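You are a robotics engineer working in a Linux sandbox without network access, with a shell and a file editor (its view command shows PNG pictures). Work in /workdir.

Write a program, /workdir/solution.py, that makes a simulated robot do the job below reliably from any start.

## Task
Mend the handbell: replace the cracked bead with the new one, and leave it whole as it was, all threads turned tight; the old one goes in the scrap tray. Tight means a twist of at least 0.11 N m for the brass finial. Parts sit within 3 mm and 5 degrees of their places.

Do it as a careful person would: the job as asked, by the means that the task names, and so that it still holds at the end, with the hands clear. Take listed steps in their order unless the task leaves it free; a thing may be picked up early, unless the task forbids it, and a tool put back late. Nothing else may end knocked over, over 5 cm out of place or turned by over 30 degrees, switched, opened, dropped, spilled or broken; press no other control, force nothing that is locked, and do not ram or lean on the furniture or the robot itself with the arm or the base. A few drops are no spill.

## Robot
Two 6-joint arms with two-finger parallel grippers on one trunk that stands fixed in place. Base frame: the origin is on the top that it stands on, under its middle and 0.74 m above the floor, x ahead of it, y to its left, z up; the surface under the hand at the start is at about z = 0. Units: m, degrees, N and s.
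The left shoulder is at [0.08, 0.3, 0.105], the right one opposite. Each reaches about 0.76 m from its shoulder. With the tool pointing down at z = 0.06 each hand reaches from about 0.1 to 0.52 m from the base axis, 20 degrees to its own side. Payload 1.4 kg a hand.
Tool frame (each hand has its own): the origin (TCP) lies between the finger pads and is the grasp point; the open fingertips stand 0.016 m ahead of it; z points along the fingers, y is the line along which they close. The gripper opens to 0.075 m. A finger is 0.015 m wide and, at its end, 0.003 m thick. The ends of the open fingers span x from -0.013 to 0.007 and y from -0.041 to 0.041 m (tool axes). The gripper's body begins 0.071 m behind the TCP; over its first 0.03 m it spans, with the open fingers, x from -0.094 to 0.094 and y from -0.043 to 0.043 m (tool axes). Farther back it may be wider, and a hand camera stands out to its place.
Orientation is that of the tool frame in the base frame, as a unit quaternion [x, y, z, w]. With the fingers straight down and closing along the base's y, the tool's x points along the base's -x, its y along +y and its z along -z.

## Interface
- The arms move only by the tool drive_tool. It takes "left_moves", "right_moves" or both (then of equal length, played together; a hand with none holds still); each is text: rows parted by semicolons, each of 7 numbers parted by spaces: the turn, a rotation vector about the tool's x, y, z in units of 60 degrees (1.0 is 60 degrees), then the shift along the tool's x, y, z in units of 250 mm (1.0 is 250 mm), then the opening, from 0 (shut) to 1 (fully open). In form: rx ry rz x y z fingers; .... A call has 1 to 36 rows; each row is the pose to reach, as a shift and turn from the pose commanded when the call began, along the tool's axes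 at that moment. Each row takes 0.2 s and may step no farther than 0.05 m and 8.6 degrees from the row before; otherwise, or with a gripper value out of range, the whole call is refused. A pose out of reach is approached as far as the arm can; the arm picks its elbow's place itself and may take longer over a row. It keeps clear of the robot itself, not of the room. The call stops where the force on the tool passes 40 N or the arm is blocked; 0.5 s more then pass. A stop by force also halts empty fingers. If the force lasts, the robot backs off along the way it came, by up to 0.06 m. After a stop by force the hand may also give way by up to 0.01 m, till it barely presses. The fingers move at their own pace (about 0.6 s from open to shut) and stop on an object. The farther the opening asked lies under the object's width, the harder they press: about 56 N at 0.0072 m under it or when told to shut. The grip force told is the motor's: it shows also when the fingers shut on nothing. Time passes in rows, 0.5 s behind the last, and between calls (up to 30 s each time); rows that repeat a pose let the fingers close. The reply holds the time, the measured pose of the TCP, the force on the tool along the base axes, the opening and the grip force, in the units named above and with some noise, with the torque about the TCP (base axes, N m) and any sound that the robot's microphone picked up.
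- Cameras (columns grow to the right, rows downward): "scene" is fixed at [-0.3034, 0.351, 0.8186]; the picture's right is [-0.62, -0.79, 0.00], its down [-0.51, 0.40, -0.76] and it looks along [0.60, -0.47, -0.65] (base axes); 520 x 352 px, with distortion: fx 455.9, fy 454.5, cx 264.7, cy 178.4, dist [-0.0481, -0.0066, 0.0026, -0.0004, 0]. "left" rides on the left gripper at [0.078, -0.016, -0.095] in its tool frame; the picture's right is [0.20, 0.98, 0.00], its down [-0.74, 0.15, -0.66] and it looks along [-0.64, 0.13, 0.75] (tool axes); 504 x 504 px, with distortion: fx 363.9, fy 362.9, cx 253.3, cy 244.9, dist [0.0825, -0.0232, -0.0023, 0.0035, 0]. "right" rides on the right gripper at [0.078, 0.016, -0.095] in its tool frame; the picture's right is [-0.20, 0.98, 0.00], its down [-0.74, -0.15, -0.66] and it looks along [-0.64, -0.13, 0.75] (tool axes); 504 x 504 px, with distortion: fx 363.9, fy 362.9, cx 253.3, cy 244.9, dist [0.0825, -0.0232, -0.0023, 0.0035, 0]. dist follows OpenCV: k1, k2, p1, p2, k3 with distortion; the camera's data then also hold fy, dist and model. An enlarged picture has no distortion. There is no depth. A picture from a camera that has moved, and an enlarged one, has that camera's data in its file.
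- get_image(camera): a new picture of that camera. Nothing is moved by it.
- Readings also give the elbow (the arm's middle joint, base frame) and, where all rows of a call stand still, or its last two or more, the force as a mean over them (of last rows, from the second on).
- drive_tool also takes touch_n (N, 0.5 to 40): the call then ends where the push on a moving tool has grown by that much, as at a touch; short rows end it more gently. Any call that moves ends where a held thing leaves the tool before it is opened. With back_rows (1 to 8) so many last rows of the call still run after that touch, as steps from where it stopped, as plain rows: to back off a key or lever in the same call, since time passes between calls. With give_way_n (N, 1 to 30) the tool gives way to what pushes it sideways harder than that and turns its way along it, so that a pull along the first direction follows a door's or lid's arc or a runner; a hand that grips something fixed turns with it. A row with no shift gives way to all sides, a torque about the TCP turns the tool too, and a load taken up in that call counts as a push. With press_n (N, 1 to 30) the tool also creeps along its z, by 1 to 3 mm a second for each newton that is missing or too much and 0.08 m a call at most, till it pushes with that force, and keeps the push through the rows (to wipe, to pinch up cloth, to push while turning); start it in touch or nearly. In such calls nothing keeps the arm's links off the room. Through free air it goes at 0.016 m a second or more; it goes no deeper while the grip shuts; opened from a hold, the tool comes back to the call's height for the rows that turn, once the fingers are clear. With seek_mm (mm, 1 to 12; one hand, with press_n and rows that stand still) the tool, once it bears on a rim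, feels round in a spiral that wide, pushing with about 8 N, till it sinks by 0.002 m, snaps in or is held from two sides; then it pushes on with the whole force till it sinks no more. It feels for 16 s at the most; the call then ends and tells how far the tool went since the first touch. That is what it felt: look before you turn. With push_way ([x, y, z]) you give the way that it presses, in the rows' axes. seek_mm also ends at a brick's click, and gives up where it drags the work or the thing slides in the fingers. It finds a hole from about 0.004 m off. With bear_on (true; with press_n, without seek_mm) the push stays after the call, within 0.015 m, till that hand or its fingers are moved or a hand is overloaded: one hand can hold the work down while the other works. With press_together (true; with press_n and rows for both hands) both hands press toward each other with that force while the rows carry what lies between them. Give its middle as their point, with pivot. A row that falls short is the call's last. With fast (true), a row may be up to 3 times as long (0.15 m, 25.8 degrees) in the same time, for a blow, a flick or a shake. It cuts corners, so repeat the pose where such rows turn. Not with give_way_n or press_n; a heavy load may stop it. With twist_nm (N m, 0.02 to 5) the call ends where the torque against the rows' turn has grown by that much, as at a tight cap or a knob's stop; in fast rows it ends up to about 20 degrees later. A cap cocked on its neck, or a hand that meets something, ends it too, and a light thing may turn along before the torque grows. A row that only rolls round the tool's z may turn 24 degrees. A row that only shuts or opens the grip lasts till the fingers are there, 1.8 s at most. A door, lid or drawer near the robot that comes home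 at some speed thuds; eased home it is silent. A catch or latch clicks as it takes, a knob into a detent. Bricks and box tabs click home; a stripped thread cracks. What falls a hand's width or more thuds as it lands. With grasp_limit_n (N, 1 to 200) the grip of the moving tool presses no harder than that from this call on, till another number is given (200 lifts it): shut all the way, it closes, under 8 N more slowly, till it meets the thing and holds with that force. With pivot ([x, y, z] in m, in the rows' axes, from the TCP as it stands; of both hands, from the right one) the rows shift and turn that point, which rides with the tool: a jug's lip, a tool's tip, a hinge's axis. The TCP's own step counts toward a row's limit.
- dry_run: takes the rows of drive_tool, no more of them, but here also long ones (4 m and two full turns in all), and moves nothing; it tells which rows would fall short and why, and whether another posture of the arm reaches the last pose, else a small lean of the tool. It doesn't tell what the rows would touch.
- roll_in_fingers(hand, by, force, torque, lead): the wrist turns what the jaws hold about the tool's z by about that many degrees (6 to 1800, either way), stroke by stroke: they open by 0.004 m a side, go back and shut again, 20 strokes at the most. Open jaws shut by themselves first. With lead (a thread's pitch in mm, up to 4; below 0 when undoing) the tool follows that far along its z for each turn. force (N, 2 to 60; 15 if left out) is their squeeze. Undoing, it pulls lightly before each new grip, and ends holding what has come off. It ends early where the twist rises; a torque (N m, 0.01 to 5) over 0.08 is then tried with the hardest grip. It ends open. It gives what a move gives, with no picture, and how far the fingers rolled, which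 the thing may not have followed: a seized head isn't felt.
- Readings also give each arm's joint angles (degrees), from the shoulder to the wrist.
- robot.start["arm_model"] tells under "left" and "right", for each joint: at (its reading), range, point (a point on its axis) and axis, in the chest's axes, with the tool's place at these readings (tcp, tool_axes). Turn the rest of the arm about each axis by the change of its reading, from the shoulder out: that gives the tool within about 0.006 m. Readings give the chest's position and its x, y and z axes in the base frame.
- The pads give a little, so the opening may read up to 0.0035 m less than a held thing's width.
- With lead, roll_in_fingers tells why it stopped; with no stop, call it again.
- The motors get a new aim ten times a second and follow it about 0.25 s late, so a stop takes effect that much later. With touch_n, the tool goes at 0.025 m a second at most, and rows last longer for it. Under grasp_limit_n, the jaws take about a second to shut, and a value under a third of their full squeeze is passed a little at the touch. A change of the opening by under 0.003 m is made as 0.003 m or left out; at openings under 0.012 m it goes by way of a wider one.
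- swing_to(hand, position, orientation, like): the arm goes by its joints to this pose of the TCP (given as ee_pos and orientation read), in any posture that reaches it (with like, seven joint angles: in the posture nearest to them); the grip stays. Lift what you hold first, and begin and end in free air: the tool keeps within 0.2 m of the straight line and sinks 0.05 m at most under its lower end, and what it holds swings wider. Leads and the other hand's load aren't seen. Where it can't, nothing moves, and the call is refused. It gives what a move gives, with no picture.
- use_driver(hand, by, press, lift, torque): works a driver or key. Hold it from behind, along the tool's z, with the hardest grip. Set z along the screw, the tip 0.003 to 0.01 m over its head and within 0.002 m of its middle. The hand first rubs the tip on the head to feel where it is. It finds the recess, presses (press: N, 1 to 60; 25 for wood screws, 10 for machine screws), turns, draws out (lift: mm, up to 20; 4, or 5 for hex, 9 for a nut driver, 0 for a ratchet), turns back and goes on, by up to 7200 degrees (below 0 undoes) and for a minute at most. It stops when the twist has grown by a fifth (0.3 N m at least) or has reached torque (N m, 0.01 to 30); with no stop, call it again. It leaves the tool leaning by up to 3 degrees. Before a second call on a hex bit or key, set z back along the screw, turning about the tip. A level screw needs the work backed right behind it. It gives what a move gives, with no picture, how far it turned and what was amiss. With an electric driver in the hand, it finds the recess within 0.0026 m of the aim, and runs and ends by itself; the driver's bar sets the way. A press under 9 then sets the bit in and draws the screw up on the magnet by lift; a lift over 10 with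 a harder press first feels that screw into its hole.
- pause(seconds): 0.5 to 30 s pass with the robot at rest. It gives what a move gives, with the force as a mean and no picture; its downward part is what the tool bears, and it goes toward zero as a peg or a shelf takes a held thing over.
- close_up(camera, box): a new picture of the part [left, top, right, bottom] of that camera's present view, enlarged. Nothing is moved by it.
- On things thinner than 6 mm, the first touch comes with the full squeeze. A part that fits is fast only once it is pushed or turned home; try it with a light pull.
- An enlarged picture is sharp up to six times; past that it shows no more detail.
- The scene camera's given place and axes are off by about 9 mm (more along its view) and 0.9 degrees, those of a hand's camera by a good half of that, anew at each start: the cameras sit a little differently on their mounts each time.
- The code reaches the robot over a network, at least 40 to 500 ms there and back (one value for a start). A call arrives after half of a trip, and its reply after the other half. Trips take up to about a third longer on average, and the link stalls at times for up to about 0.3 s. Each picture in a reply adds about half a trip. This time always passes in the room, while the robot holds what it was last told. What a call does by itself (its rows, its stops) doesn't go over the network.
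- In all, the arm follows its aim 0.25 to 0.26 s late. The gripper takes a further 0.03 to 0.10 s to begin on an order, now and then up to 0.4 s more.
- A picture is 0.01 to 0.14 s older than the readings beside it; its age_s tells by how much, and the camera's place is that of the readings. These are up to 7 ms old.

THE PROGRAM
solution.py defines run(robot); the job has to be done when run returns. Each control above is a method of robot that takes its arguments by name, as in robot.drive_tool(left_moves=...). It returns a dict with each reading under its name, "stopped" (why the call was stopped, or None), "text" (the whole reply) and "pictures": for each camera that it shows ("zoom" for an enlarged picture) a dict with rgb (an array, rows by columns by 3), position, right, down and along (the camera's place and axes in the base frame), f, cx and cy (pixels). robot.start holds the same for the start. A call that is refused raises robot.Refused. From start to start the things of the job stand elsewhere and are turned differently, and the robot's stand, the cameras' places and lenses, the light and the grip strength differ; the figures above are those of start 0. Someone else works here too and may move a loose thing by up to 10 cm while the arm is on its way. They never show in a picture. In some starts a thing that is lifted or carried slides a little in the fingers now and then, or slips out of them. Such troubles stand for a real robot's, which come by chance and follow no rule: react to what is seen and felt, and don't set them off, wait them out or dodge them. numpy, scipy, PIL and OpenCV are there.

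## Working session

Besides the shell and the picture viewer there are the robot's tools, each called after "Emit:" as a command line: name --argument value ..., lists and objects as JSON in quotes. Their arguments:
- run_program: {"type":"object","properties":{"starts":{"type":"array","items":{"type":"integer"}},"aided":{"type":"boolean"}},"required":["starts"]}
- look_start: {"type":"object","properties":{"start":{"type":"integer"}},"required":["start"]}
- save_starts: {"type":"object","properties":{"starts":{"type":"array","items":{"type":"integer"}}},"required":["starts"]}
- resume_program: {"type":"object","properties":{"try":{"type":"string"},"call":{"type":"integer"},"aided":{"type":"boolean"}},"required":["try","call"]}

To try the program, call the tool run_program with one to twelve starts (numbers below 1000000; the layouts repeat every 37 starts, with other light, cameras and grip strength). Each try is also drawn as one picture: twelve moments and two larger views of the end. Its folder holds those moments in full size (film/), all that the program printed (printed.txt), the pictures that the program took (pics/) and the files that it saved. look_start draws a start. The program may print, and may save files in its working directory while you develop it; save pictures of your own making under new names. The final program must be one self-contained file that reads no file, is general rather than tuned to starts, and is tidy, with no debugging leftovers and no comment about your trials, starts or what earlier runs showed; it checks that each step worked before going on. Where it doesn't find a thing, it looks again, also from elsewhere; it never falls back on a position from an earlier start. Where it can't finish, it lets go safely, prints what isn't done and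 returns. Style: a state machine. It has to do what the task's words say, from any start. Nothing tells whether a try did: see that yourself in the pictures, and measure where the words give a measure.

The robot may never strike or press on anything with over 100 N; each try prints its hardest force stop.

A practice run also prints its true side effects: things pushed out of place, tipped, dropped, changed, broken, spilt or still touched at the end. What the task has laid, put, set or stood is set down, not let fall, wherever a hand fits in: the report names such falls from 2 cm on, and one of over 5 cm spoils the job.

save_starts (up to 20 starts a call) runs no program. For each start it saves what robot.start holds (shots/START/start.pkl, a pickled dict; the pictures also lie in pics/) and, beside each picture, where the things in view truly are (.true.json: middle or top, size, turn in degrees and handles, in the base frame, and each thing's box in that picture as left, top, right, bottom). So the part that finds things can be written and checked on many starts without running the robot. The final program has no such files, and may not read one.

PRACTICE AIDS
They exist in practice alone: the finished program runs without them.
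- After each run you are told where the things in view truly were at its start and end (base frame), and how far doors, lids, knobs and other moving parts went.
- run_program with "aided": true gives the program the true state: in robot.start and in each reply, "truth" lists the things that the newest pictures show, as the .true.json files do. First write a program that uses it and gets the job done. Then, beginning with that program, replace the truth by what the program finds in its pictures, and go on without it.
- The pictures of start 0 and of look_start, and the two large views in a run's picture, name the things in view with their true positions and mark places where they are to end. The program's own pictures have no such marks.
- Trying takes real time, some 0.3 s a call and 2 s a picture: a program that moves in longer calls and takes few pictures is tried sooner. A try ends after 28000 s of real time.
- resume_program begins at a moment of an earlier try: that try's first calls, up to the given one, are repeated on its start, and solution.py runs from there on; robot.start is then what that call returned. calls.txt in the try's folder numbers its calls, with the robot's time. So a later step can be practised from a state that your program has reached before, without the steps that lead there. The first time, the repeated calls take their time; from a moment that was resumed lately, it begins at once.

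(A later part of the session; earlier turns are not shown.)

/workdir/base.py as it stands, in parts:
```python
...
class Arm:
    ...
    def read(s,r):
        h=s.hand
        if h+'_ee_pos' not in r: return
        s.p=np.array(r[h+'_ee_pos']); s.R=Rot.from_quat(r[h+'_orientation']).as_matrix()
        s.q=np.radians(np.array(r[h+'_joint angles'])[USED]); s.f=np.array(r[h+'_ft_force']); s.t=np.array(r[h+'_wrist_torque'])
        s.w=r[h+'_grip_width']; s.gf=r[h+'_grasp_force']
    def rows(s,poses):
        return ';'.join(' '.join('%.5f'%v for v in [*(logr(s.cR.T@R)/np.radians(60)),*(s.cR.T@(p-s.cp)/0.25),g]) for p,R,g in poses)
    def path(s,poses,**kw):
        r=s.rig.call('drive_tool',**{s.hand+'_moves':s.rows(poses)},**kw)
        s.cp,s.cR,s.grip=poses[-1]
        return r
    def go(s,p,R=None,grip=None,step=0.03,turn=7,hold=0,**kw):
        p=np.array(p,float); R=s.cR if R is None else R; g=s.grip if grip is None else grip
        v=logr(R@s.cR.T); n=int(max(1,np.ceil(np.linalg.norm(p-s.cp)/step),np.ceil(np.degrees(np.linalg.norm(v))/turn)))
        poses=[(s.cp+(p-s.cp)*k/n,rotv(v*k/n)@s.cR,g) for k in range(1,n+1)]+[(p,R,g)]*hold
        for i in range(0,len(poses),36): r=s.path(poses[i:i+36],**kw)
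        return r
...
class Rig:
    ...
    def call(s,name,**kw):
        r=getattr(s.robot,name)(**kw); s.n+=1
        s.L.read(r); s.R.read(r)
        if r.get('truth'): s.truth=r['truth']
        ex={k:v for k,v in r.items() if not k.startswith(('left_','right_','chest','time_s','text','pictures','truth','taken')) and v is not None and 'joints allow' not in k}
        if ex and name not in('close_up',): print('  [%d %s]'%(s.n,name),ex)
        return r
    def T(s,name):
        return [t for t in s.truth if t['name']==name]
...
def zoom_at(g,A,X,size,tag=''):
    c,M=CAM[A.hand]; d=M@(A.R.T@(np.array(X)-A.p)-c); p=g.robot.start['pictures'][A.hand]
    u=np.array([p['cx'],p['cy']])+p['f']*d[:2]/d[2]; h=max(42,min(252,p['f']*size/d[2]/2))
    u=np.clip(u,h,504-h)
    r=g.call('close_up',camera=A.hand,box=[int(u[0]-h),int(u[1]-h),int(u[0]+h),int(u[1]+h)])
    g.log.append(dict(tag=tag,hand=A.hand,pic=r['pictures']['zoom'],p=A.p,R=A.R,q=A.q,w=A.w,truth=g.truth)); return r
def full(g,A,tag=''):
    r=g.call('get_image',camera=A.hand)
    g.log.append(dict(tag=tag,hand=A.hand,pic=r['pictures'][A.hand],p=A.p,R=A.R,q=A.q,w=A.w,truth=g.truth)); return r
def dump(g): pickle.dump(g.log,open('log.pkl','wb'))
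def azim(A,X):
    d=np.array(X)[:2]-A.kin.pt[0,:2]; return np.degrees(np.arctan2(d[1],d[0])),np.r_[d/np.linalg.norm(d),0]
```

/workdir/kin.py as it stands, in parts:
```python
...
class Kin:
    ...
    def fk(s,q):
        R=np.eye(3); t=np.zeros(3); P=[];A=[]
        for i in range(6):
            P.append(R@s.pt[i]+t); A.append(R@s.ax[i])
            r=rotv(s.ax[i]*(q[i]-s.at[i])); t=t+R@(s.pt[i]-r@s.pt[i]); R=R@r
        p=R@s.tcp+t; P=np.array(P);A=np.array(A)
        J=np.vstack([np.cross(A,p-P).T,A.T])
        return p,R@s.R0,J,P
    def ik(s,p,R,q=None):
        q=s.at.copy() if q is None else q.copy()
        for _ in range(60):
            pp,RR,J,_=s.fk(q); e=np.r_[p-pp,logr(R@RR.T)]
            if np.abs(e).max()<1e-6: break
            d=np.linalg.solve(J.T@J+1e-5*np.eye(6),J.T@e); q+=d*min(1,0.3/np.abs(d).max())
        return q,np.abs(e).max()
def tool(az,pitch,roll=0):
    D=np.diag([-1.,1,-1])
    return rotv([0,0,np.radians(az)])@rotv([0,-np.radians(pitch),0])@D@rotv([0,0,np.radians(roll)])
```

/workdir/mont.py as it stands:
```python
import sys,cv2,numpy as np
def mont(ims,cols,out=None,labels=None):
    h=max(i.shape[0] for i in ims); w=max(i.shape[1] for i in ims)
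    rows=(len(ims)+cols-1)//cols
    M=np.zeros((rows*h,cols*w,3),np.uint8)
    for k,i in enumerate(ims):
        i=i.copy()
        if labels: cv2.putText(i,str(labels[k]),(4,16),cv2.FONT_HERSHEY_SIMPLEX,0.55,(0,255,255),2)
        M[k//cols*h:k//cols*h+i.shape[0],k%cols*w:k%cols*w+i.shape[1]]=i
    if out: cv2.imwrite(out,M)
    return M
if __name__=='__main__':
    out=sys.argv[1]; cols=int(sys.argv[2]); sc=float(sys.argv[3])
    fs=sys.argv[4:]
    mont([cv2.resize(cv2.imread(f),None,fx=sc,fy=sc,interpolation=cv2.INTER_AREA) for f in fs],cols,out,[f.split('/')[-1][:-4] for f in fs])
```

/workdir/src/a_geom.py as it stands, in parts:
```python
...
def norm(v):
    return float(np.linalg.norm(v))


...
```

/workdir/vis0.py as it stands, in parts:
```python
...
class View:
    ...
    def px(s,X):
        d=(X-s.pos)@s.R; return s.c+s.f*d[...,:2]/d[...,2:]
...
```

```bash
cd /workdir; cat > e10.py <<'E'
def run(robot):
    g=Rig(robot); A=g.R; B=g.L; A.dc=np.array([-0.0023,-0.0012,0.0073]); A.grip=0
    b=np.array(g.T('brass bell')[0]['centre'])*[1,1,0]; az,e=azim(A,b)
    A.go(A.cp+0.012*Z); A.go(A.cp,tool(az,20),hold=2)
    B.go([0.33,0.28,0.2],tool(-5,35)); B.go([0.24,0.1,0.24],tool(-50,45,0)); B.go([0.23,0.0,0.17],tool(-80,48,0),hold=3)
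    full(g,B); zoom_at(g,B,b+0.16*Z,0.07); 
    A.go(A.cp-0.03*e+0.0*Z,hold=2); full(g,A); zoom_at(g,A,b+0.15*Z,0.04)
    zoom_at(g,B,b+0.15*Z,0.07); 
    n=np.array(g.T('new bead')[0]['centre'])
    A.go(A.cp-0.06*e); A.go(n-0.045*e+0.06*Z,tool(az,5),hold=2); full(g,A); zoom_at(g,A,n,0.05)
    dump(g)
E
cat kin.py base.py vis0.py help0.py e10.py > solution.py
```

```text
(no output)
```

Emit:
resume_program --try "018_start1" --call 35 --aided true

```text
start 1: the program crashed; ended at 98 s after 6 calls; force stops 0; side effects: bl finial is still touched; picture: runs/019_start1/film.png
truly, at the start (base frame, m): brass bell middle [0.26, -0.14, 0.077], turned -117.0 degrees; new bead middle [0.211, -0.167, 0.012], turned -90.0 degrees; silver fluted bead middle [0.26, -0.14, 0.091], turned -117.0 degrees; green barrel bead middle [0.26, -0.14, 0.108], turned -117.0 degrees; orange faceted bead middle [0.26, -0.14, 0.128], turned -117.0 degrees; brass finial middle [0.26, -0.14, 0.158], turned -117.0 degrees; cracked bead middle [0.26, -0.14, 0.074], turned -117.0 degrees; scrap top [0.36, 0.048, 0.004], turned 126.0 degrees; teal stone middle [0.37, 0.445, 0.009], turned -90.0 degrees; pink bead stock jar middle [0.63, -0.41, 0.054], turned -81.0 degrees; scrap tray middle [0.36, 0.048, 0.012], turned 126.0 degrees; leaflet middle [0.548, -0.033, 0.133], turned -90.0 degrees; leaflet middle [0.594, 0.69, 0.133], turned -90.0 degrees
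truly, at the end (base frame, m): brass bell middle [0.264, -0.139, 0.083], turned -168.0 degrees; new bead middle [0.211, -0.167, 0.012], turned -90.0 degrees; silver fluted bead middle [0.262, -0.14, 0.097], turned -168.0 degrees; green barrel bead middle [0.26, -0.141, 0.114], turned -168.0 degrees; orange faceted bead middle [0.258, -0.142, 0.134], turned -168.0 degrees; silver fluted bead middle [0.257, -0.143, 0.147], turned -168.0 degrees; brass finial middle [0.256, -0.144, 0.164], turned 159.0 degrees; cracked bead middle [0.264, -0.139, 0.08], turned -168.0 degrees; scrap top [0.36, 0.048, 0.004], turned 126.0 degrees; scrap tray middle [0.36, 0.048, 0.012], turned 126.0 degrees; leaflet middle [0.548, -0.033, 0.133], turned -90.0 degrees
Traceback (most recent call last):
  File "solution.py", line 236, in run
    full(g,B); zoom_at(g,B,b+0.16*Z,0.07);
               ~~~~~~~^^^^^^^^^^^^^^^^^^^
  File "solution.py", line 76, in zoom_at
    c,M=CAM[A.hand]; d=M@(A.R.T@(np.array(X)-A.p)-c); p=g.robot.start['pictures'][A.hand]
                                                        ~~~~~~~~~~~~~~~~~~~~~~~~~^^^^^^^^
KeyError: 'left'
```

```bash
cd /workdir; tail -3 runs/018_start1/calls.txt; ls runs/019_start1/pics
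```

```text
201 533.3 s drive_tool
202 534.9 s drive_tool
203 535.2 s get_image
056_left.json
056_left.png
```

```bash
cd /workdir; sed -i "s/p=g.robot.start\['pictures'\]\[A.hand\]/p=pickle.load(open('\/workdir\/shots\/1\/start.pkl','rb'))['pictures'][A.hand]/" base.py; cat kin.py base.py vis0.py help0.py e10.py > solution.py
```

```text
(no output)
```

Emit:
resume_program --try "018_start1" --call 202 --aided true

```text
start 1: the program ran to its end; ended at 555 s after 15 calls; force stops 0; side effects: bl finial is still touched; bl high is still touched; picture: runs/020_start1/film.png
truly, at the start (base frame, m): brass bell middle [0.26, -0.14, 0.077], turned -117.0 degrees; new bead middle [0.211, -0.167, 0.012], turned -90.0 degrees; silver fluted bead middle [0.26, -0.14, 0.091], turned -117.0 degrees; green barrel bead middle [0.26, -0.14, 0.108], turned -117.0 degrees; orange faceted bead middle [0.26, -0.14, 0.128], turned -117.0 degrees; brass finial middle [0.26, -0.14, 0.158], turned -117.0 degrees; cracked bead middle [0.26, -0.14, 0.074], turned -117.0 degrees; scrap top [0.36, 0.048, 0.004], turned 126.0 degrees; teal stone middle [0.37, 0.445, 0.009], turned -90.0 degrees; pink bead stock jar middle [0.63, -0.41, 0.054], turned -81.0 degrees; scrap tray middle [0.36, 0.048, 0.012], turned 126.0 degrees; leaflet middle [0.548, -0.033, 0.133], turned -90.0 degrees; leaflet middle [0.594, 0.69, 0.133], turned -90.0 degrees
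truly, at the end (base frame, m): brass bell middle [0.259, -0.163, 0.077], turned -114.0 degrees; new bead middle [0.205, -0.168, 0.012], turned -96.0 degrees; silver fluted bead middle [0.259, -0.163, 0.091], turned -113.0 degrees; green barrel bead middle [0.259, -0.163, 0.109], turned -114.0 degrees; orange faceted bead middle [0.259, -0.163, 0.129], turned -114.0 degrees; silver fluted bead middle [0.26, -0.162, 0.141], turned -113.0 degrees; brass finial middle [0.164, -0.2, 0.074], turned -155.0 degrees; cracked bead middle [0.259, -0.163, 0.074], turned -113.0 degrees; scrap tray middle [0.36, 0.048, 0.012], turned 126.0 degrees; leaflet middle [0.548, -0.033, 0.133], turned -90.0 degrees
```

```bash
cd /workdir; ls runs/020_start1/pics/*.png;  python mont.py v/m.png 3 0.9 $(ls runs/020_start1/pics/*.png | sed -n '1,4p;6,7p')
```

```text
runs/020_start1/pics/254_left.png
runs/020_start1/pics/255_zoom.png
runs/020_start1/pics/258_right.png
runs/020_start1/pics/259_zoom.png
runs/020_start1/pics/260_zoom.png
runs/020_start1/pics/263_right.png
runs/020_start1/pics/264_zoom.png
```

View /workdir/v/m.png

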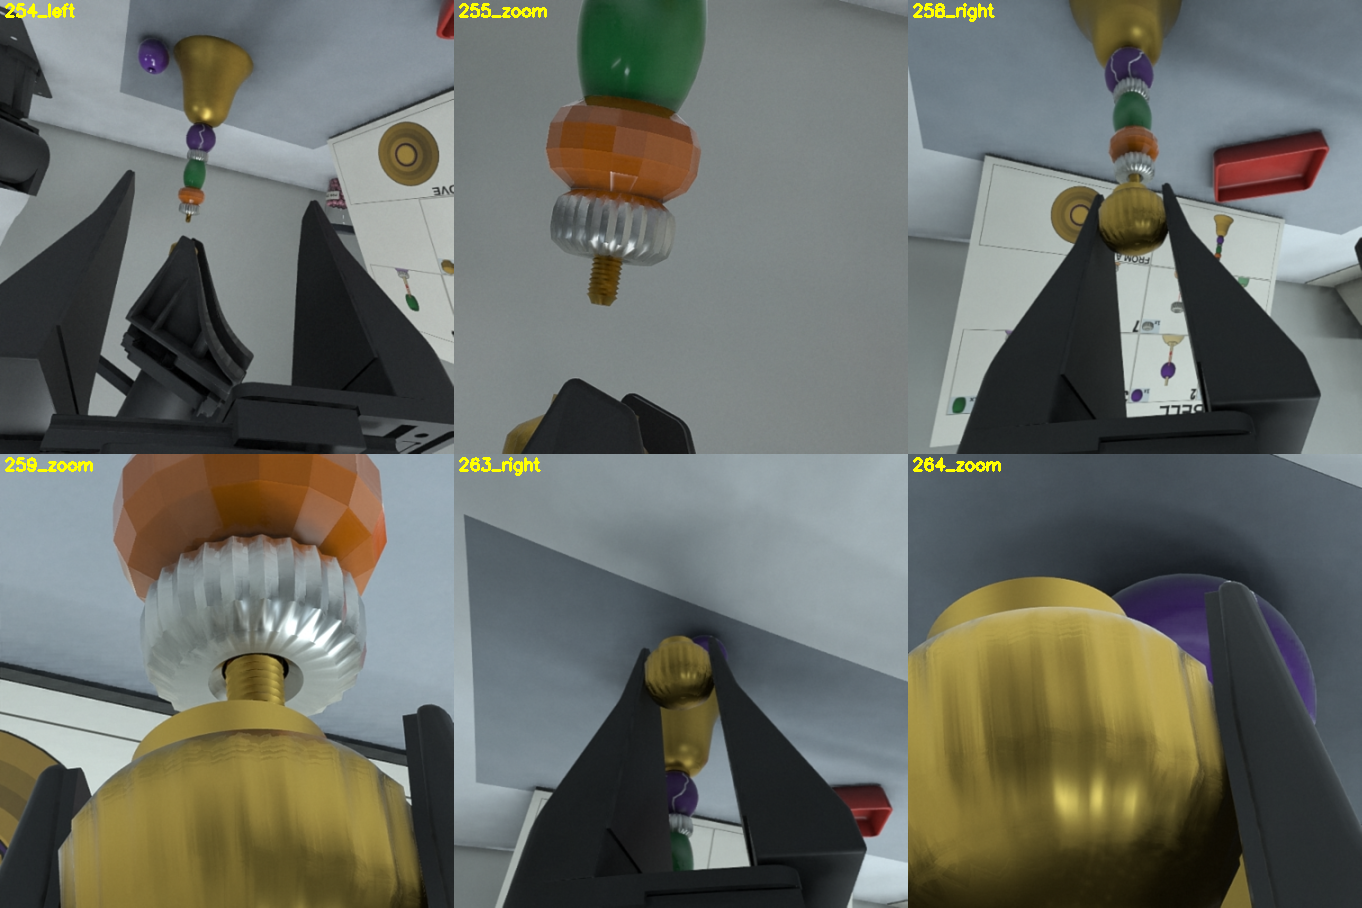

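```bash
cd /workdir; cat > e11.py <<'E'
def run(robot):
    g=Rig(robot); A=g.R; rng=np.random.default_rng(0); K=A.kin
    az=25; R=tool(az,20); p0=np.array([0.06+0.2*np.cos(np.radians(az)),-0.3+0.2*np.sin(np.radians(az)),0.215])
    A.go([0.28,-0.3,0.18],tool(0,15)); A.go(p0,R,hold=2); L=[]
    C=np.radians([0.08,0.12,0.12,0.45,0.45,0.45]); lag=np.zeros(6)
    for k in range(70):
        s=rng.choice([0.001,0.003,0.012])
        p=A.p+rng.normal(0,s,3); p=p0+np.clip(p-p0,-0.02,0.02); q0=K.ik(A.p,A.R,A.q)[0]; q=K.ik(p,R,q0)[0]
        lag=np.clip(lag+6*(q-q0),-C,C); n=3; rows=[]
        for i in range(1,n+1):
            pp,RR,_,_=K.fk(q0+(q-q0)*i/n+lag); rows.append((pp,RR,1))
        A.path(rows+rows[-1:]); q1=K.ik(A.p,A.R,A.q)[0]; f=np.r_[A.f,A.t]
        g.call('pause',seconds=0.5)
        L.append(dict(q0=q0,q=q,lag=lag,q1=q1,q2=K.ik(A.p,A.R,A.q)[0],e=A.p-p,s=s,f=f,J=K.fk(q1)[2]))
    pickle.dump(L,open('ff.pkl','wb'))
E
cat kin.py base.py vis0.py help0.py e11.py > solution.py
```

```text
(no output)
```

Emit:
run_program --starts '[3,34]'

```text
start 3: the program ran to its end; ended at 184 s after 142 calls; force stops 0; side effects: none; picture: runs/021_start3/film.png
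truly, at the start (base frame, m): brass bell middle [0.337, -0.097, 0.077], turned -151.0 degrees; new bead middle [0.308, -0.19, 0.012], turned -121.0 degrees; silver fluted bead middle [0.337, -0.097, 0.091], turned -151.0 degrees; green barrel bead middle [0.337, -0.097, 0.108], turned -151.0 degrees; orange faceted bead middle [0.337, -0.097, 0.128], turned -151.0 degrees; brass finial middle [0.337, -0.097, 0.158], turned -151.0 degrees; cracked bead middle [0.337, -0.097, 0.074], turned -151.0 degrees; scrap top [0.285, 0.037, 0.004], turned 43.0 degrees; teal stone middle [0.37, 0.395, 0.009], turned -90.0 degrees; blue stone middle [0.37, 0.455, 0.008], turned -90.0 degrees; pink bead stock jar middle [0.63, -0.46, 0.054], turned -81.0 degrees; scrap tray middle [0.285, 0.037, 0.012], turned 43.0 degrees; leaflet middle [0.598, 0.046, 0.133], turned -91.0 degrees; leaflet middle [0.594, 0.64, 0.133], turned -90.0 degrees
truly, at the end (base frame, m): brass bell middle [0.337, -0.097, 0.077], turned -151.0 degrees; new bead middle [0.308, -0.19, 0.012], turned -121.0 degrees; silver fluted bead middle [0.337, -0.097, 0.091], turned -151.0 degrees; green barrel bead middle [0.337, -0.097, 0.108], turned -151.0 degrees; orange faceted bead middle [0.337, -0.097, 0.128], turned -151.0 degrees; brass finial middle [0.337, -0.097, 0.158], turned -151.0 degrees; cracked bead middle [0.337, -0.097, 0.074], turned -151.0 degrees; scrap top [0.285, 0.037, 0.004], turned 43.0 degrees; teal stone middle [0.37, 0.395, 0.009], turned -90.0 degrees; blue stone middle [0.37, 0.455, 0.008], turned -90.0 degrees; scrap tray middle [0.285, 0.037, 0.012], turned 43.0 degrees; leaflet middle [0.598, 0.046, 0.133], turned -91.0 degrees; leaflet middle [0.594, 0.64, 0.133], turned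 -90.0 degrees

start 34: the program ran to its end; ended at 193 s after 142 calls; force stops 0; side effects: none; picture: runs/021_start34/film.png
truly, at the start (base frame, m): brass bell middle [0.309, -0.148, 0.077], turned -47.0 degrees; new bead middle [0.399, -0.174, 0.012], turned -72.0 degrees; silver fluted bead middle [0.309, -0.148, 0.091], turned -47.0 degrees; green barrel bead middle [0.309, -0.148, 0.108], turned -47.0 degrees; orange faceted bead middle [0.309, -0.148, 0.128], turned -47.0 degrees; silver fluted bead middle [0.309, -0.148, 0.141], turned -47.0 degrees; brass finial middle [0.309, -0.148, 0.158], turned -47.0 degrees; cracked bead middle [0.309, -0.148, 0.074], turned -47.0 degrees; scrap top [0.42, 0.008, 0.004], turned -19.0 degrees; teal stone middle [0.42, 0.395, 0.009], turned -90.0 degrees; white stone middle [0.355, 0.395, 0.007], turned -90.0 degrees; blue stone middle [0.42, 0.455, 0.008], turned -90.0 degrees; leaflet middle [0.623, -0.148, 0.133], turned -84.0 degrees; scrap tray middle [0.42, 0.008, 0.012], turned -19.0 degrees; pink bead stock jar middle [0.68, -0.46, 0.054], turned -81.0 degrees; leaflet middle [0.644, 0.64, 0.133], turned -90.0 degrees
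truly, at the end (base frame, m): brass bell middle [0.309, -0.148, 0.077], turned -47.0 degrees; new bead middle [0.399, -0.174, 0.012], turned -72.0 degrees; silver fluted bead middle [0.309, -0.148, 0.091], turned -47.0 degrees; green barrel bead middle [0.309, -0.148, 0.108], turned -47.0 degrees; orange faceted bead middle [0.309, -0.148, 0.128], turned -47.0 degrees; silver fluted bead middle [0.309, -0.148, 0.141], turned -47.0 degrees; brass finial middle [0.309, -0.148, 0.158], turned -47.0 degrees; cracked bead middle [0.309, -0.148, 0.074], turned -47.0 degrees; scrap top [0.42, 0.008, 0.004], turned -19.0 degrees; teal stone middle [0.42, 0.395, 0.009], turned -90.0 degrees; white stone middle [0.355, 0.395, 0.007], turned -90.0 degrees; blue stone middle [0.42, 0.455, 0.008], turned -90.0 degrees; scrap tray middle [0.42, 0.008, 0.012], turned -19.0 degrees; leaflet middle [0.623, -0.148, 0.133], turned -84.0 degrees; leaflet middle [0.644, 0.64, 0.133], turned -90.0 degrees
```

```bash
cd /workdir; cat > t8.py <<'E'
import pickle,numpy as np,cv2
np.set_printoptions(precision=2,suppress=True,linewidth=200)
im=np.full((900,1500,3),255,'u1')
for r,s in enumerate((3,34)):
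    L=pickle.load(open(f'runs/021_start{s}/ff.pkl','rb')); G=lambda k:np.array([l[k] for l in L])
    for sz in (0.001,0.003,0.012): m=G('s')==sz; print(s,sz,G('e')[m].mean(0)*1000,G('e')[m].std(0)*1000)
    d=np.degrees(G('q')+G('lag')-G('q0')); mv=np.degrees(G('q2')-G('q0')); print('err',np.degrees(G('q2')-G('q')).mean(0),np.degrees(G('q2')-G('q')).std(0),'creep',np.degrees(G('q2')-G('q1')).std(0))
    for j in range(6):
        ox,oy=250+500*(j%3),112+225*(2*r+j//3)
        cv2.line(im,(ox-240,oy),(ox+240,oy),(200,200,200)); cv2.line(im,(ox,oy-105),(ox,oy+105),(200,200,200)); cv2.putText(im,'J%d'%(j+1),(ox-240,oy-90),0,0.6,(0,0,0))
        for x,y in zip(d[:,j],d[:,j]-mv[:,j]): cv2.circle(im,(int(ox+np.clip(x,-2.4,2.4)*100),int(oy-y*100)),2,(0,0,200),-1)
cv2.imwrite('v/m.png',im)
E
python t8.py
```

```text
3 0.001 [-0.23 -0.3  -0.23] [0.48 0.47 0.29]
3 0.003 [-0.24 -0.41 -0.45] [0.52 0.32 0.47]
3 0.012 [-0.35 -0.32 -0.56] [0.45 0.38 0.43]
err [-0.1  -0.16  0.21 -0.1  -0.04 -0.01] [0.16 0.14 0.16 0.13 0.18 0.14] creep [0.06 0.06 0.04 0.04 0.07 0.04]
34 0.001 [-0.36 -0.46 -0.14] [0.51 0.57 0.36]
34 0.003 [-0.38 -0.28 -0.37] [0.62 0.69 0.38]
34 0.012 [-0.5  -0.44 -0.29] [0.54 0.54 0.44]
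err [-0.07 -0.09  0.11  0.03 -0.03 -0.05] [0.21 0.16 0.15 0.12 0.18 0.21] creep [0.08 0.04 0.05 0.05 0.09 0.07]
```

View /workdir/v/m.png

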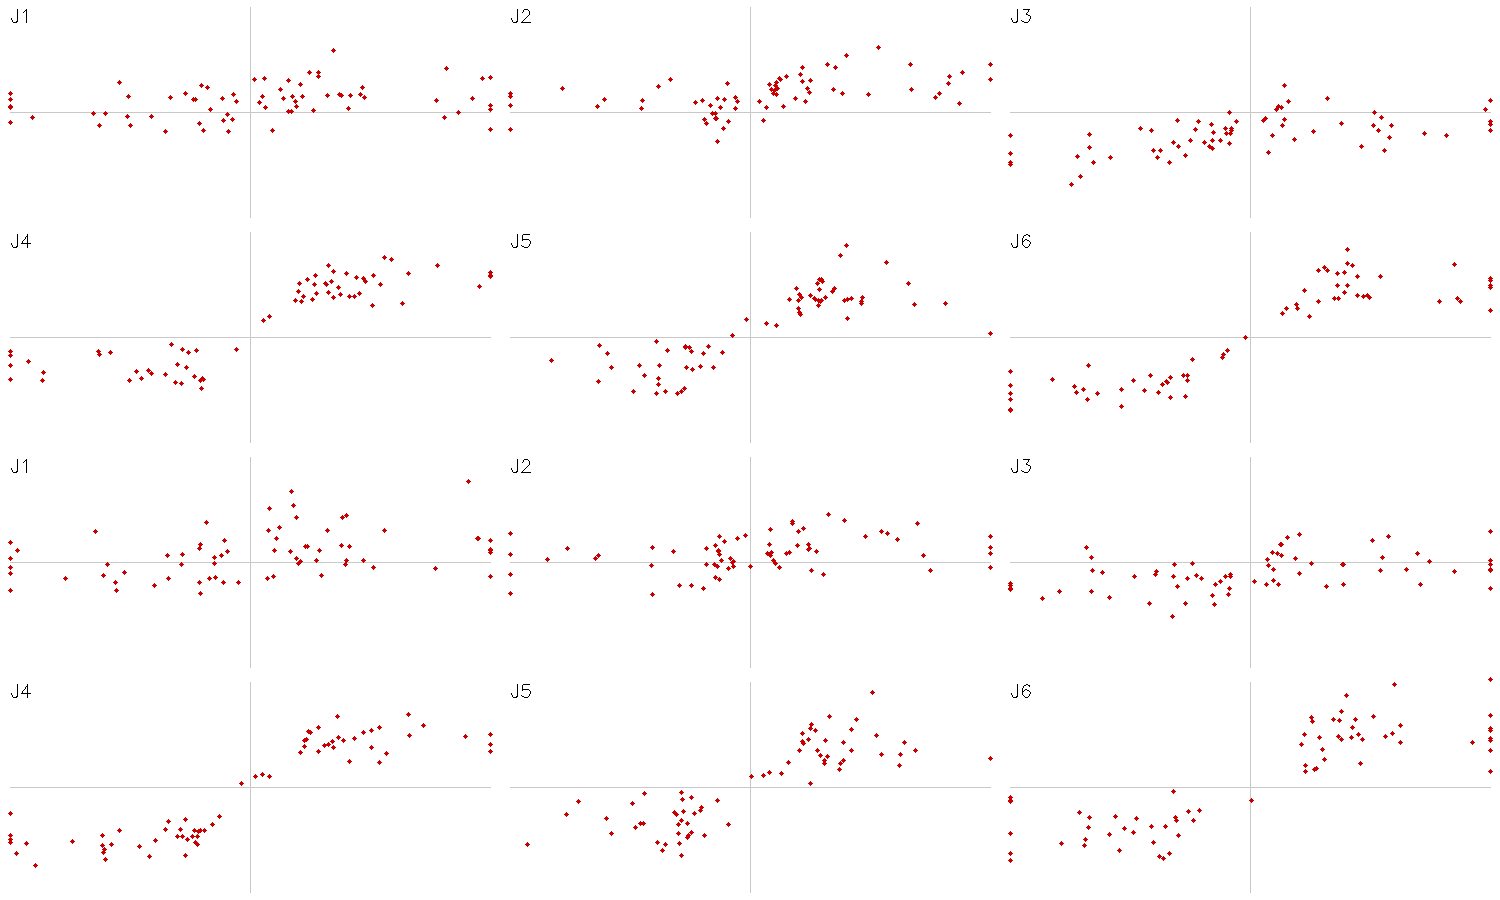

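```bash
cd /workdir; cat survey.py | head -30; cat > lay.py <<'E'
import json,glob,numpy as np
def layout(s):
    T={}
    for c in ('scene','left','right'):
        d=json.load(open(f'/workdir/shots/{s}/pics/000_{c}.true.json'))
        for t in (d['things'] if isinstance(d,dict) else d):
            if t['name']=='leaflet' and t['centre'][1]>0.5: continue
            T.setdefault(t['name'],t)
    return T
if __name__=='__main__':
  for s in range(37):
    T=layout(s); g=lambda n:np.array(T[n]['centre'][:2]) if n in T else np.full(2,np.nan)
    b=g('brass bell') if 'brass bell' in T else g('brass finial'); n=g('new bead'); t=g('scrap tray'); l=g('leaflet'); y=np.radians(T['leaflet']['yaw']); nn=np.array([-np.sin(y),np.cos(y)])
    R=np.array([0.06,-0.3]); L=R*[1,-1]; d=lambda a,b:np.linalg.norm(a-b); az=lambda a:np.degrees(np.arctan2(*(a-R)[::-1]))
    print('%2d bell %5.2f %5.2f R %.2f az %3.0f L %.2f | bead %5.2f %5.2f R %.2f az %3.0f L %.2f tobell %.3f | tray %5.2f %5.2f R %.2f L %.2f tobell %.2f | foot: bell %.2f bead %.2f tray %.2f'%(s,*b,d(b,R),az(b),d(b,L),*n,d(n,R),az(n),d(n,L),d(n,b),*t,d(t,R),d(t,L),d(t,b),*[(l-x)@nn-0.096 for x in (b,n,t)]))
E
python lay.py
```

```text
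import json,pickle,glob,numpy as np
for s in range(37):
    T={}
    for c in ['scene','left','right']:
        for t in json.load(open(f'shots/{s}/pics/000_{c}.true.json'))['things']:
            T[(t['name'],tuple(t.get('centre',t.get('top'))))]=t
    st=pickle.load(open(f'shots/{s}/start.pkl','rb'))
    def g(n):
        return [(k[1],v.get('yaw')) for k,v in T.items() if k[0]==n]
    b=g('brass bell')
    stack=sorted([(k[1][2],k[0][:6],v['size'][0],v['size'][2]) for k,v in T.items() if b and k[1][:2]==b[0][0][:2] and k[0]!='brass bell'])
    print(s,'bell',b,'new',g('new bead'),'scrap',g('scrap'),'leaf',g('leaflet'))
    print('    ',stack)
    print('    ',sorted(set(k[0] for k in T if not b or k[1][:2]!=b[0][0][:2])), st['pictures']['scene']['position'], st['left_ee_pos'],st['right_ee_pos'])
print(st.keys()); print(st['arm_model']); print(st['text']); print({k:v for k,v in st['pictures']['left'].items() if k!='rgb'})
 0 bell  0.24 -0.08 R 0.28 az  52 L 0.42 | bead  0.24 -0.17 R 0.22 az  36 L 0.50 tobell 0.091 | tray   nan   nan R nan L nan tobell nan | foot: bell 0.15 bead 0.16 tray nan
 1 bell  0.26 -0.14 R 0.26 az  39 L 0.48 | bead  0.21 -0.17 R 0.20 az  41 L 0.49 tobell 0.056 | tray  0.36  0.05 R 0.46 L 0.39 tobell 0.21 | foot: bell 0.19 bead 0.24 tray 0.09
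 2 bell  0.17 -0.03 R 0.29 az  68 L 0.34 | bead  0.26 -0.13 R 0.26 az  41 L 0.47 tobell 0.137 | tray  0.13  0.14 R 0.45 L 0.17 tobell 0.17 | foot: bell 0.22 bead 0.21 tray 0.15
 3 bell  0.34 -0.10 R 0.34 az  36 L 0.48 | bead  0.31 -0.19 R 0.27 az  24 L 0.55 tobell 0.097 | tray  0.28  0.04 R 0.41 L 0.35 tobell 0.14 | foot: bell 0.16 bead 0.19 tray 0.22
 4 bell  0.32 -0.36 R 0.27 az -13 L 0.71 | bead  0.24 -0.37 R 0.19 az -21 L 0.69 tobell 0.083 | tray  0.31 -0.17 R 0.29 L 0.53 tobell 0.19 | foot: bell 0.12 bead 0.20 tray 0.10
 5 bell  0.19 -0.10 R 0.24 az  57 L 0.42 | bead  0.12 -0.14 R 0.17 az  69 L 0.45 tobell 0.088 | tray  0.29  0.06 R 0.43 L 0.33 tobell 0.18 | foot: bell 0.23 bead 0.30 tray 0.15
 6 bell  0.24 -0.10 R 0.27 az  48 L 0.44 | bead  0.22 -0.22 R 0.18 az  27 L 0.54 tobell 0.122 | tray  0.24  0.16 R 0.49 L 0.23 tobell 0.26 | foot: bell 0.11 bead 0.15 tray 0.07
 7 bell  0.13 -0.05 R 0.26 az  74 L 0.35 | bead  0.10 -0.18 R 0.13 az  73 L 0.48 tobell 0.134 | tray  0.30 -0.12 R 0.30 L 0.49 tobell 0.19 | foot: bell 0.26 bead 0.30 tray 0.09
 8 bell  0.17 -0.07 R 0.25 az  65 L 0.39 | bead  0.24 -0.09 R 0.28 az  50 L 0.43 tobell 0.073 | tray  0.34  0.11 R 0.50 L 0.34 tobell 0.25 | foot: bell 0.29 bead 0.22 tray 0.13
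 9 bell  0.18 -0.06 R 0.26 az  64 L 0.38 | bead  0.26 -0.21 R 0.21 az  24 L 0.55 tobell 0.170 | tray   nan   nan R nan L nan tobell nan | foot: bell 0.36 bead 0.24 tray nanTraceback (most recent call last):
  File "/workdir/lay.py", line 13, in <module>
    b=g('brass bell') if 'brass bell' in T else g('brass finial'); n=g('new bead'); t=g('scrap tray'); l=g('leaflet'); y=np.radians(T['leaflet']['yaw']); nn=np.array([-np.sin(y),np.cos(y)])
                                                                                                                                    ~^^^^^^^^^^^
KeyError: 'leaflet'
```

```bash
cd /workdir; sed -i "s/y=np.radians(T\['leaflet'\]\['yaw'\])/y=np.radians(T.get('leaflet',{'yaw':0})['yaw'])/; s/t=g('scrap tray')/t=g('scrap tray') if 'scrap tray' in T else g('scrap')/; s/np.array(T\[n\]\['centre'\]\[:2\])/np.array(T[n].get('centre',T[n].get('top'))[:2])/" lay.py; python lay.py | tail -28 | sed 's/ tobell//g'
```

```text
 9 bell  0.18 -0.06 R 0.26 az  64 L 0.38 | bead  0.26 -0.21 R 0.21 az  24 L 0.55 0.170 | tray   nan   nan R nan L nan nan | foot: bell 0.36 bead 0.24 tray nan
10 bell  0.29 -0.10 R 0.30 az  41 L 0.46 | bead  0.29 -0.15 R 0.27 az  33 L 0.51 0.051 | tray  0.37  0.05 R 0.47 L 0.40 0.17 | foot: bell nan bead nan tray nan
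11 bell  0.31 -0.10 R 0.32 az  38 L 0.47 | bead  0.31 -0.21 R 0.27 az  19 L 0.57 0.111 | tray  0.23  0.04 R 0.38 L 0.31 0.16 | foot: bell 0.11 bead 0.12 tray 0.18
12 bell  0.27 -0.19 R 0.23 az  28 L 0.53 | bead  0.24 -0.37 R 0.19 az -22 L 0.70 0.184 | tray  0.29  0.01 R 0.39 L 0.37 0.20 | foot: bell 0.07 bead 0.09 tray 0.04
13 bell  0.36 -0.21 R 0.31 az  18 L 0.59 | bead  0.41 -0.28 R 0.35 az   4 L 0.68 0.089 | tray  0.21 -0.08 R 0.27 L 0.41 0.19 | foot: bell 0.10 bead 0.05 tray 0.24
14 bell  0.28 -0.03 R 0.35 az  51 L 0.40 | bead  0.29 -0.22 R 0.25 az  20 L 0.57 0.189 | tray  0.14 -0.04 R 0.27 L 0.35 0.14 | foot: bell 0.10 bead 0.10 tray 0.24
15 bell  0.31 -0.10 R 0.33 az  39 L 0.47 | bead  0.30 -0.19 R 0.26 az  25 L 0.55 0.096 | tray  0.33  0.09 R 0.48 L 0.34 0.19 | foot: bell nan bead nan tray nan
16 bell  0.31 -0.08 R 0.33 az  41 L 0.46 | bead  0.25 -0.17 R 0.23 az  34 L 0.51 0.103 | tray  0.37  0.10 R 0.51 L 0.37 0.19 | foot: bell 0.18 bead 0.24 tray 0.11
17 bell  0.31 -0.08 R 0.33 az  41 L 0.46 | bead  0.35 -0.14 R 0.33 az  29 L 0.53 0.070 | tray  0.28  0.04 R 0.41 L 0.33 0.13 | foot: bell 0.16 bead 0.13 tray 0.16
18 bell  0.20 -0.04 R 0.30 az  63 L 0.36 | bead  0.31 -0.19 R 0.27 az  24 L 0.55 0.192 | tray  0.34  0.06 R 0.46 L 0.37 0.17 | foot: bell 0.26 bead 0.18 tray 0.11
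19 bell  0.25 -0.08 R 0.29 az  49 L 0.43 | bead  0.20 -0.04 R 0.29 az  62 L 0.37 0.070 | tray  0.34  0.04 R 0.44 L 0.38 0.15 | foot: bell 0.17 bead 0.23 tray 0.09
20 bell  0.24  0.01 R 0.36 az  60 L 0.34 | bead  0.21 -0.21 R 0.17 az  31 L 0.53 0.226 | tray  0.12 -0.09 R 0.22 L 0.39 0.16 | foot: bell 0.12 bead 0.12 tray 0.22
21 bell  0.14 -0.09 R 0.23 az  70 L 0.39 | bead  0.23 -0.13 R 0.24 az  46 L 0.46 0.098 | tray  0.36  0.01 R 0.43 L 0.42 0.24 | foot: bell 0.32 bead 0.23 tray 0.09
22 bell  0.12 -0.08 R 0.23 az  73 L 0.39 | bead  0.22 -0.12 R 0.24 az  49 L 0.45 0.102 | tray  0.38 -0.07 R 0.39 L 0.49 0.26 | foot: bell 0.37 bead 0.27 tray 0.11
23 bell  0.33 -0.20 R 0.29 az  20 L 0.57 | bead  0.33 -0.27 R 0.27 az   6 L 0.63 0.071 | tray  0.35 -0.03 R 0.40 L 0.44 0.17 | foot: bell 0.15 bead 0.15 tray 0.13
24 bell  0.14 -0.11 R 0.21 az  66 L 0.42 | bead   nan   nan R nan az nan L nan nan | tray  0.34  0.06 R 0.46 L 0.37 0.26 | foot: bell 0.27 bead nan tray 0.06
25 bell  0.19  0.01 R 0.34 az  68 L 0.31 | bead  0.29 -0.11 R 0.30 az  39 L 0.47 0.163 | tray  0.43  0.08 R 0.53 L 0.43 0.25 | foot: bell nan bead nan tray nan
26 bell  0.15 -0.12 R 0.21 az  64 L 0.43 | bead  0.25 -0.25 R 0.19 az  14 L 0.58 0.168 | tray  0.24  0.06 R 0.40 L 0.30 0.20 | foot: bell 0.20 bead 0.08 tray 0.14
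27 bell  0.10 -0.13 R 0.17 az  76 L 0.44 | bead  0.13 -0.21 R 0.11 az  51 L 0.52 0.084 | tray  0.29  0.06 R 0.43 L 0.33 0.27 | foot: bell 0.25 bead 0.23 tray 0.06
28 bell  0.19 -0.02 R 0.31 az  65 L 0.35 | bead  0.30 -0.22 R 0.26 az  18 L 0.58 0.227 | tray  0.39  0.11 R 0.53 L 0.38 0.24 | foot: bell 0.28 bead 0.22 tray 0.05
29 bell  0.23 -0.12 R 0.25 az  47 L 0.45 | bead  0.28 -0.20 R 0.24 az  24 L 0.55 0.099 | tray  0.33  0.02 R 0.42 L 0.39 0.17 | foot: bell 0.22 bead 0.18 tray 0.10
30 bell  0.12 -0.06 R 0.25 az  77 L 0.36 | bead  0.18 -0.24 R 0.14 az  25 L 0.56 0.195 | tray  0.34  0.01 R 0.42 L 0.40 0.23 | foot: bell 0.33 bead 0.23 tray 0.12
31 bell  0.27  0.19 R 0.53 az  67 L 0.24 | bead  0.24 -0.03 R 0.33 az  56 L 0.37 0.216 | tray  0.14  0.04 R 0.34 L 0.27 0.20 | foot: bell 0.13 bead 0.14 tray 0.25
32 bell  0.28  0.06 R 0.42 az  59 L 0.32 | bead  0.27 -0.09 R 0.30 az  46 L 0.44 0.151 | tray  0.24  0.21 R 0.54 L 0.20 0.15 | foot: bell 0.09 bead 0.10 tray 0.12
33 bell  0.14 -0.10 R 0.21 az  68 L 0.41 | bead  0.22 -0.20 R 0.19 az  34 L 0.52 0.120 | tray  0.33 -0.02 R 0.39 L 0.42 0.21 | foot: bell 0.38 bead 0.31 tray 0.17
34 bell  0.31 -0.15 R 0.29 az  31 L 0.51 | bead  0.40 -0.17 R 0.36 az  20 L 0.58 0.094 | tray  0.42  0.01 R 0.47 L 0.46 0.19 | foot: bell 0.22 bead 0.13 tray 0.09
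35 bell  0.32 -0.32 R 0.26 az  -3 L 0.67 | bead  0.40 -0.32 R 0.34 az  -3 L 0.71 0.084 | tray  0.40 -0.12 R 0.38 L 0.54 0.21 | foot: bell 0.19 bead 0.11 tray 0.12
36 bell  0.28 -0.10 R 0.30 az  41 L 0.46 | bead  0.14 -0.23 R 0.10 az  41 L 0.54 0.194 | tray  0.34  0.06 R 0.46 L 0.37 0.17 | foot: bell 0.17 bead 0.33 tray 0.10
```

```bash
cd /workdir; cat > t9.py <<'E'
from kin import *
exec(open('vis0.py').read())
import pickle
from mont import mont
ims=[];S=(4,7,12,13,20,22,27,31,32,36,25,30)
for s in S:
    st=pickle.load(open(f'shots/{s}/start.pkl','rb')); v=View(st['pictures']['scene'])
    x,y=np.meshgrid(np.arange(0.7,-0.05,-0.003),np.arange(0.45,-0.55,-0.003),indexing='ij')
    U=v.px(np.dstack([x,y,0*x])).astype('f4'); ims.append(cv2.remap(v.raw[...,::-1].copy(),U,None,cv2.INTER_LINEAR))
mont(ims,4,'v/m.png',S)
E
python t9.py
```

```text
(no output)
```

View /workdir/v/m.png

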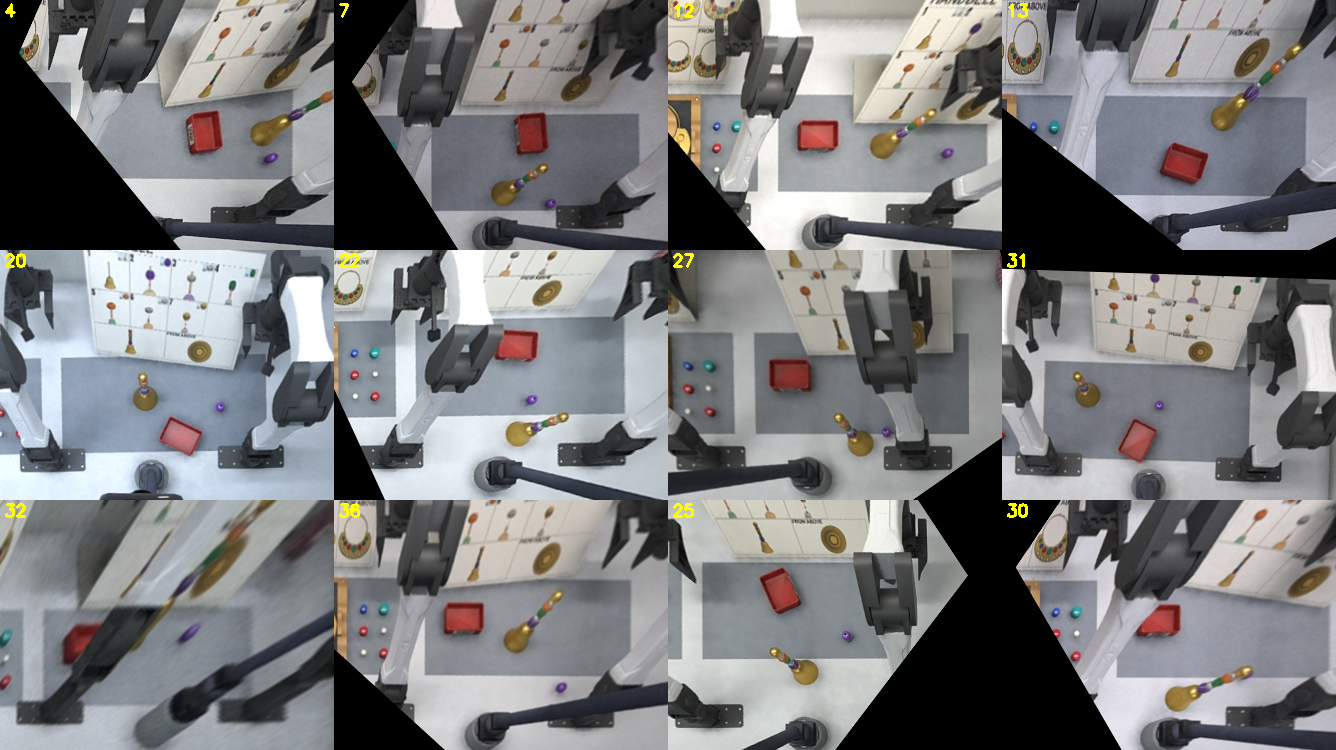

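```bash
cd /workdir; python - <<'E'
import pickle,numpy as np
for s in range(37):
    st=pickle.load(open(f'shots/{s}/start.pkl','rb'))
    if abs(st['right_ee_pos'][2]-0.13)>0.01 or abs(st['right_ee_pos'][0]-0.4)>0.01 or abs(st['right_ee_pos'][1]+0.3)>0.01 or abs(st['left_ee_pos'][0]-0.4)>0.01: print(s,st['right_ee_pos'],st['right_orientation'],st['left_ee_pos'],st['chest position'])
print(st['arm_model']['right'])
E
cat > e12.py <<'E'
def run(robot):
    g=Rig(robot); A=g.R; K=A.kin; first=3
    A.go([0.28,-0.3,0.2],tool(0,15)); A.go([0.22,-0.2,0.22],tool(35,20),hold=2); L=[]
    for z,pit in ((0.02,20),(0.08,20),(0.02,0)):
      for r in (0.10,0.13,0.16,0.19):
        line=''
        for d in (-110,-80,-50,0,50,80,110):
            az=40; p=np.array([0.06+r*np.cos(np.radians(az)),-0.3+r*np.sin(np.radians(az)),z]); R=tool(az+d,pit)
            q,e=K.ik(p,R,A.q); m=np.degrees(np.minimum(q-K.lim[:,0],K.lim[:,1]-q))
            o=robot.dry_run(right_moves=A.rows([(p*[1,1,0]+0.14*Z,R,0.6),(p,R,0.6)]))
            ex={k:v for k,v in o.items() if not k.startswith(('left_','right_','chest','time_s','pictures','truth','taken','text'))}
            L.append((z,pit,r,d,m.min(),m.argmin(),ex,o['text']))
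    pickle.dump(L,open('dr.pkl','wb'))
E
cat kin.py base.py vis0.py help0.py e12.py > solution.py
```

```text
2 [0.3992, -0.2963, 0.1304] [0.004, 1.0, 0.005, 0.004] [0.3093, 0.2969, 0.1814] [0.0001, -0.0, 0.105]
6 [0.3087, -0.2964, 0.1303] [0.004, 1.0, 0.004, 0.004] [0.399, 0.2961, 0.117] [-0.0, 0.0, 0.1051]
7 [0.3895, -0.2194, 0.1309] [-0.005, 1.0, 0.003, 0.003] [0.3975, 0.2958, 0.1319] [-0.0, -0.0002, 0.105]
12 [0.3087, -0.2967, 0.1304] [0.004, 1.0, 0.004, 0.004] [0.3999, 0.2963, 0.1156] [-0.0001, 0.0001, 0.1052]
14 [0.3892, -0.2198, 0.1308] [-0.005, 1.0, 0.004, 0.002] [0.3995, 0.2964, 0.1234] [-0.0, -0.0001, 0.1048]
20 [0.3086, -0.2968, 0.1304] [0.003, 1.0, 0.004, 0.003] [0.3995, 0.2964, 0.1294] [0.0001, 0.0001, 0.1048]
26 [0.309, -0.2971, 0.1305] [0.004, 1.0, 0.004, 0.004] [0.3994, 0.2964, 0.1301] [-0.0001, -0.0001, 0.105]
27 [0.3087, -0.2969, 0.1304] [0.003, 1.0, 0.004, 0.004] [0.3995, 0.2963, 0.1294] [-0.0002, 0.0, 0.1049]
31 [0.309, -0.2972, 0.13] [0.005, 1.0, 0.003, 0.004] [0.3995, 0.2965, 0.1295] [-0.0001, -0.0001, 0.1051]
{'at': [0.26, 24.84, 0.0, 72.82, 81.88, 89.63, 0.79], 'range': [[-148.0, 173.0], [-88.0, 118.0], [0.0, 0.0], [2.0, 175.0], [-88.0, 88.0], [2.0, 178.0], [-118.0, 118.0]], 'point': [[0.06, -0.3, -0.0409], [0.08, -0.2999, 0.0], [0.08, -0.2999, 0.0], [0.1909, -0.2994, 0.2396], [0.4417, -0.2982, 0.2664], [0.4818, -0.2981, 0.1927], [0.4426, -0.298, 0.1571]], 'axis': [[0.0, 0.0, 1.0], [-0.0045, 1.0, 0.0], [0.0, 0.0, 0.0], [-0.0045, 1.0, 0.0], [-0.0045, 1.0, 0.0], [-1.0, -0.0045, -0.0078], [0.0078, 0.0065, -0.9999]], 'slides': [False, False, False, False, False, False, False], 'tcp': [0.3996, -0.2968, 0.0257], 'tool_axes': [[-0.9999, 0.0093, -0.0077], [0.0092, 0.9999, 0.0066], [0.0078, 0.0065, -0.9999]]}
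```

Emit:
run_program --starts '[3]'

```text
start 3: the program ran to its end; ended at 15 s after 86 calls; force stops 0; side effects: none; picture: runs/022_start3/film.png
truly, at the start (base frame, m): brass bell middle [0.337, -0.097, 0.077], turned -151.0 degrees; new bead middle [0.308, -0.19, 0.012], turned -121.0 degrees; silver fluted bead middle [0.337, -0.097, 0.091], turned -151.0 degrees; green barrel bead middle [0.337, -0.097, 0.108], turned -151.0 degrees; orange faceted bead middle [0.337, -0.097, 0.128], turned -151.0 degrees; brass finial middle [0.337, -0.097, 0.158], turned -151.0 degrees; cracked bead middle [0.337, -0.097, 0.074], turned -151.0 degrees; scrap top [0.285, 0.037, 0.004], turned 43.0 degrees; teal stone middle [0.37, 0.395, 0.009], turned -90.0 degrees; blue stone middle [0.37, 0.455, 0.008], turned -90.0 degrees; pink bead stock jar middle [0.63, -0.46, 0.054], turned -81.0 degrees; scrap tray middle [0.285, 0.037, 0.012], turned 43.0 degrees; leaflet middle [0.598, 0.046, 0.133], turned -91.0 degrees; leaflet middle [0.594, 0.64, 0.133], turned -90.0 degrees
truly, at the end (base frame, m): brass bell middle [0.337, -0.097, 0.077], turned -151.0 degrees; new bead middle [0.308, -0.19, 0.012], turned -121.0 degrees; silver fluted bead middle [0.337, -0.097, 0.091], turned -151.0 degrees; green barrel bead middle [0.337, -0.097, 0.108], turned -151.0 degrees; orange faceted bead middle [0.337, -0.097, 0.128], turned -151.0 degrees; silver fluted bead middle [0.337, -0.097, 0.141], turned -151.0 degrees; brass finial middle [0.337, -0.097, 0.158], turned -151.0 degrees; cracked bead middle [0.337, -0.097, 0.074], turned -151.0 degrees; scrap top [0.285, 0.037, 0.004], turned 43.0 degrees; teal stone middle [0.37, 0.395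, 0.009], turned -90.0 degrees; blue stone middle [0.37, 0.455, 0.008], turned -90.0 degrees; scrap tray middle [0.285, 0.037, 0.012], turned 43.0 degrees; leaflet middle [0.598, 0.046, 0.133], turned -91.0 degrees; leaflet middle [0.594, 0.64, 0.133], turned -90.0 degrees
```

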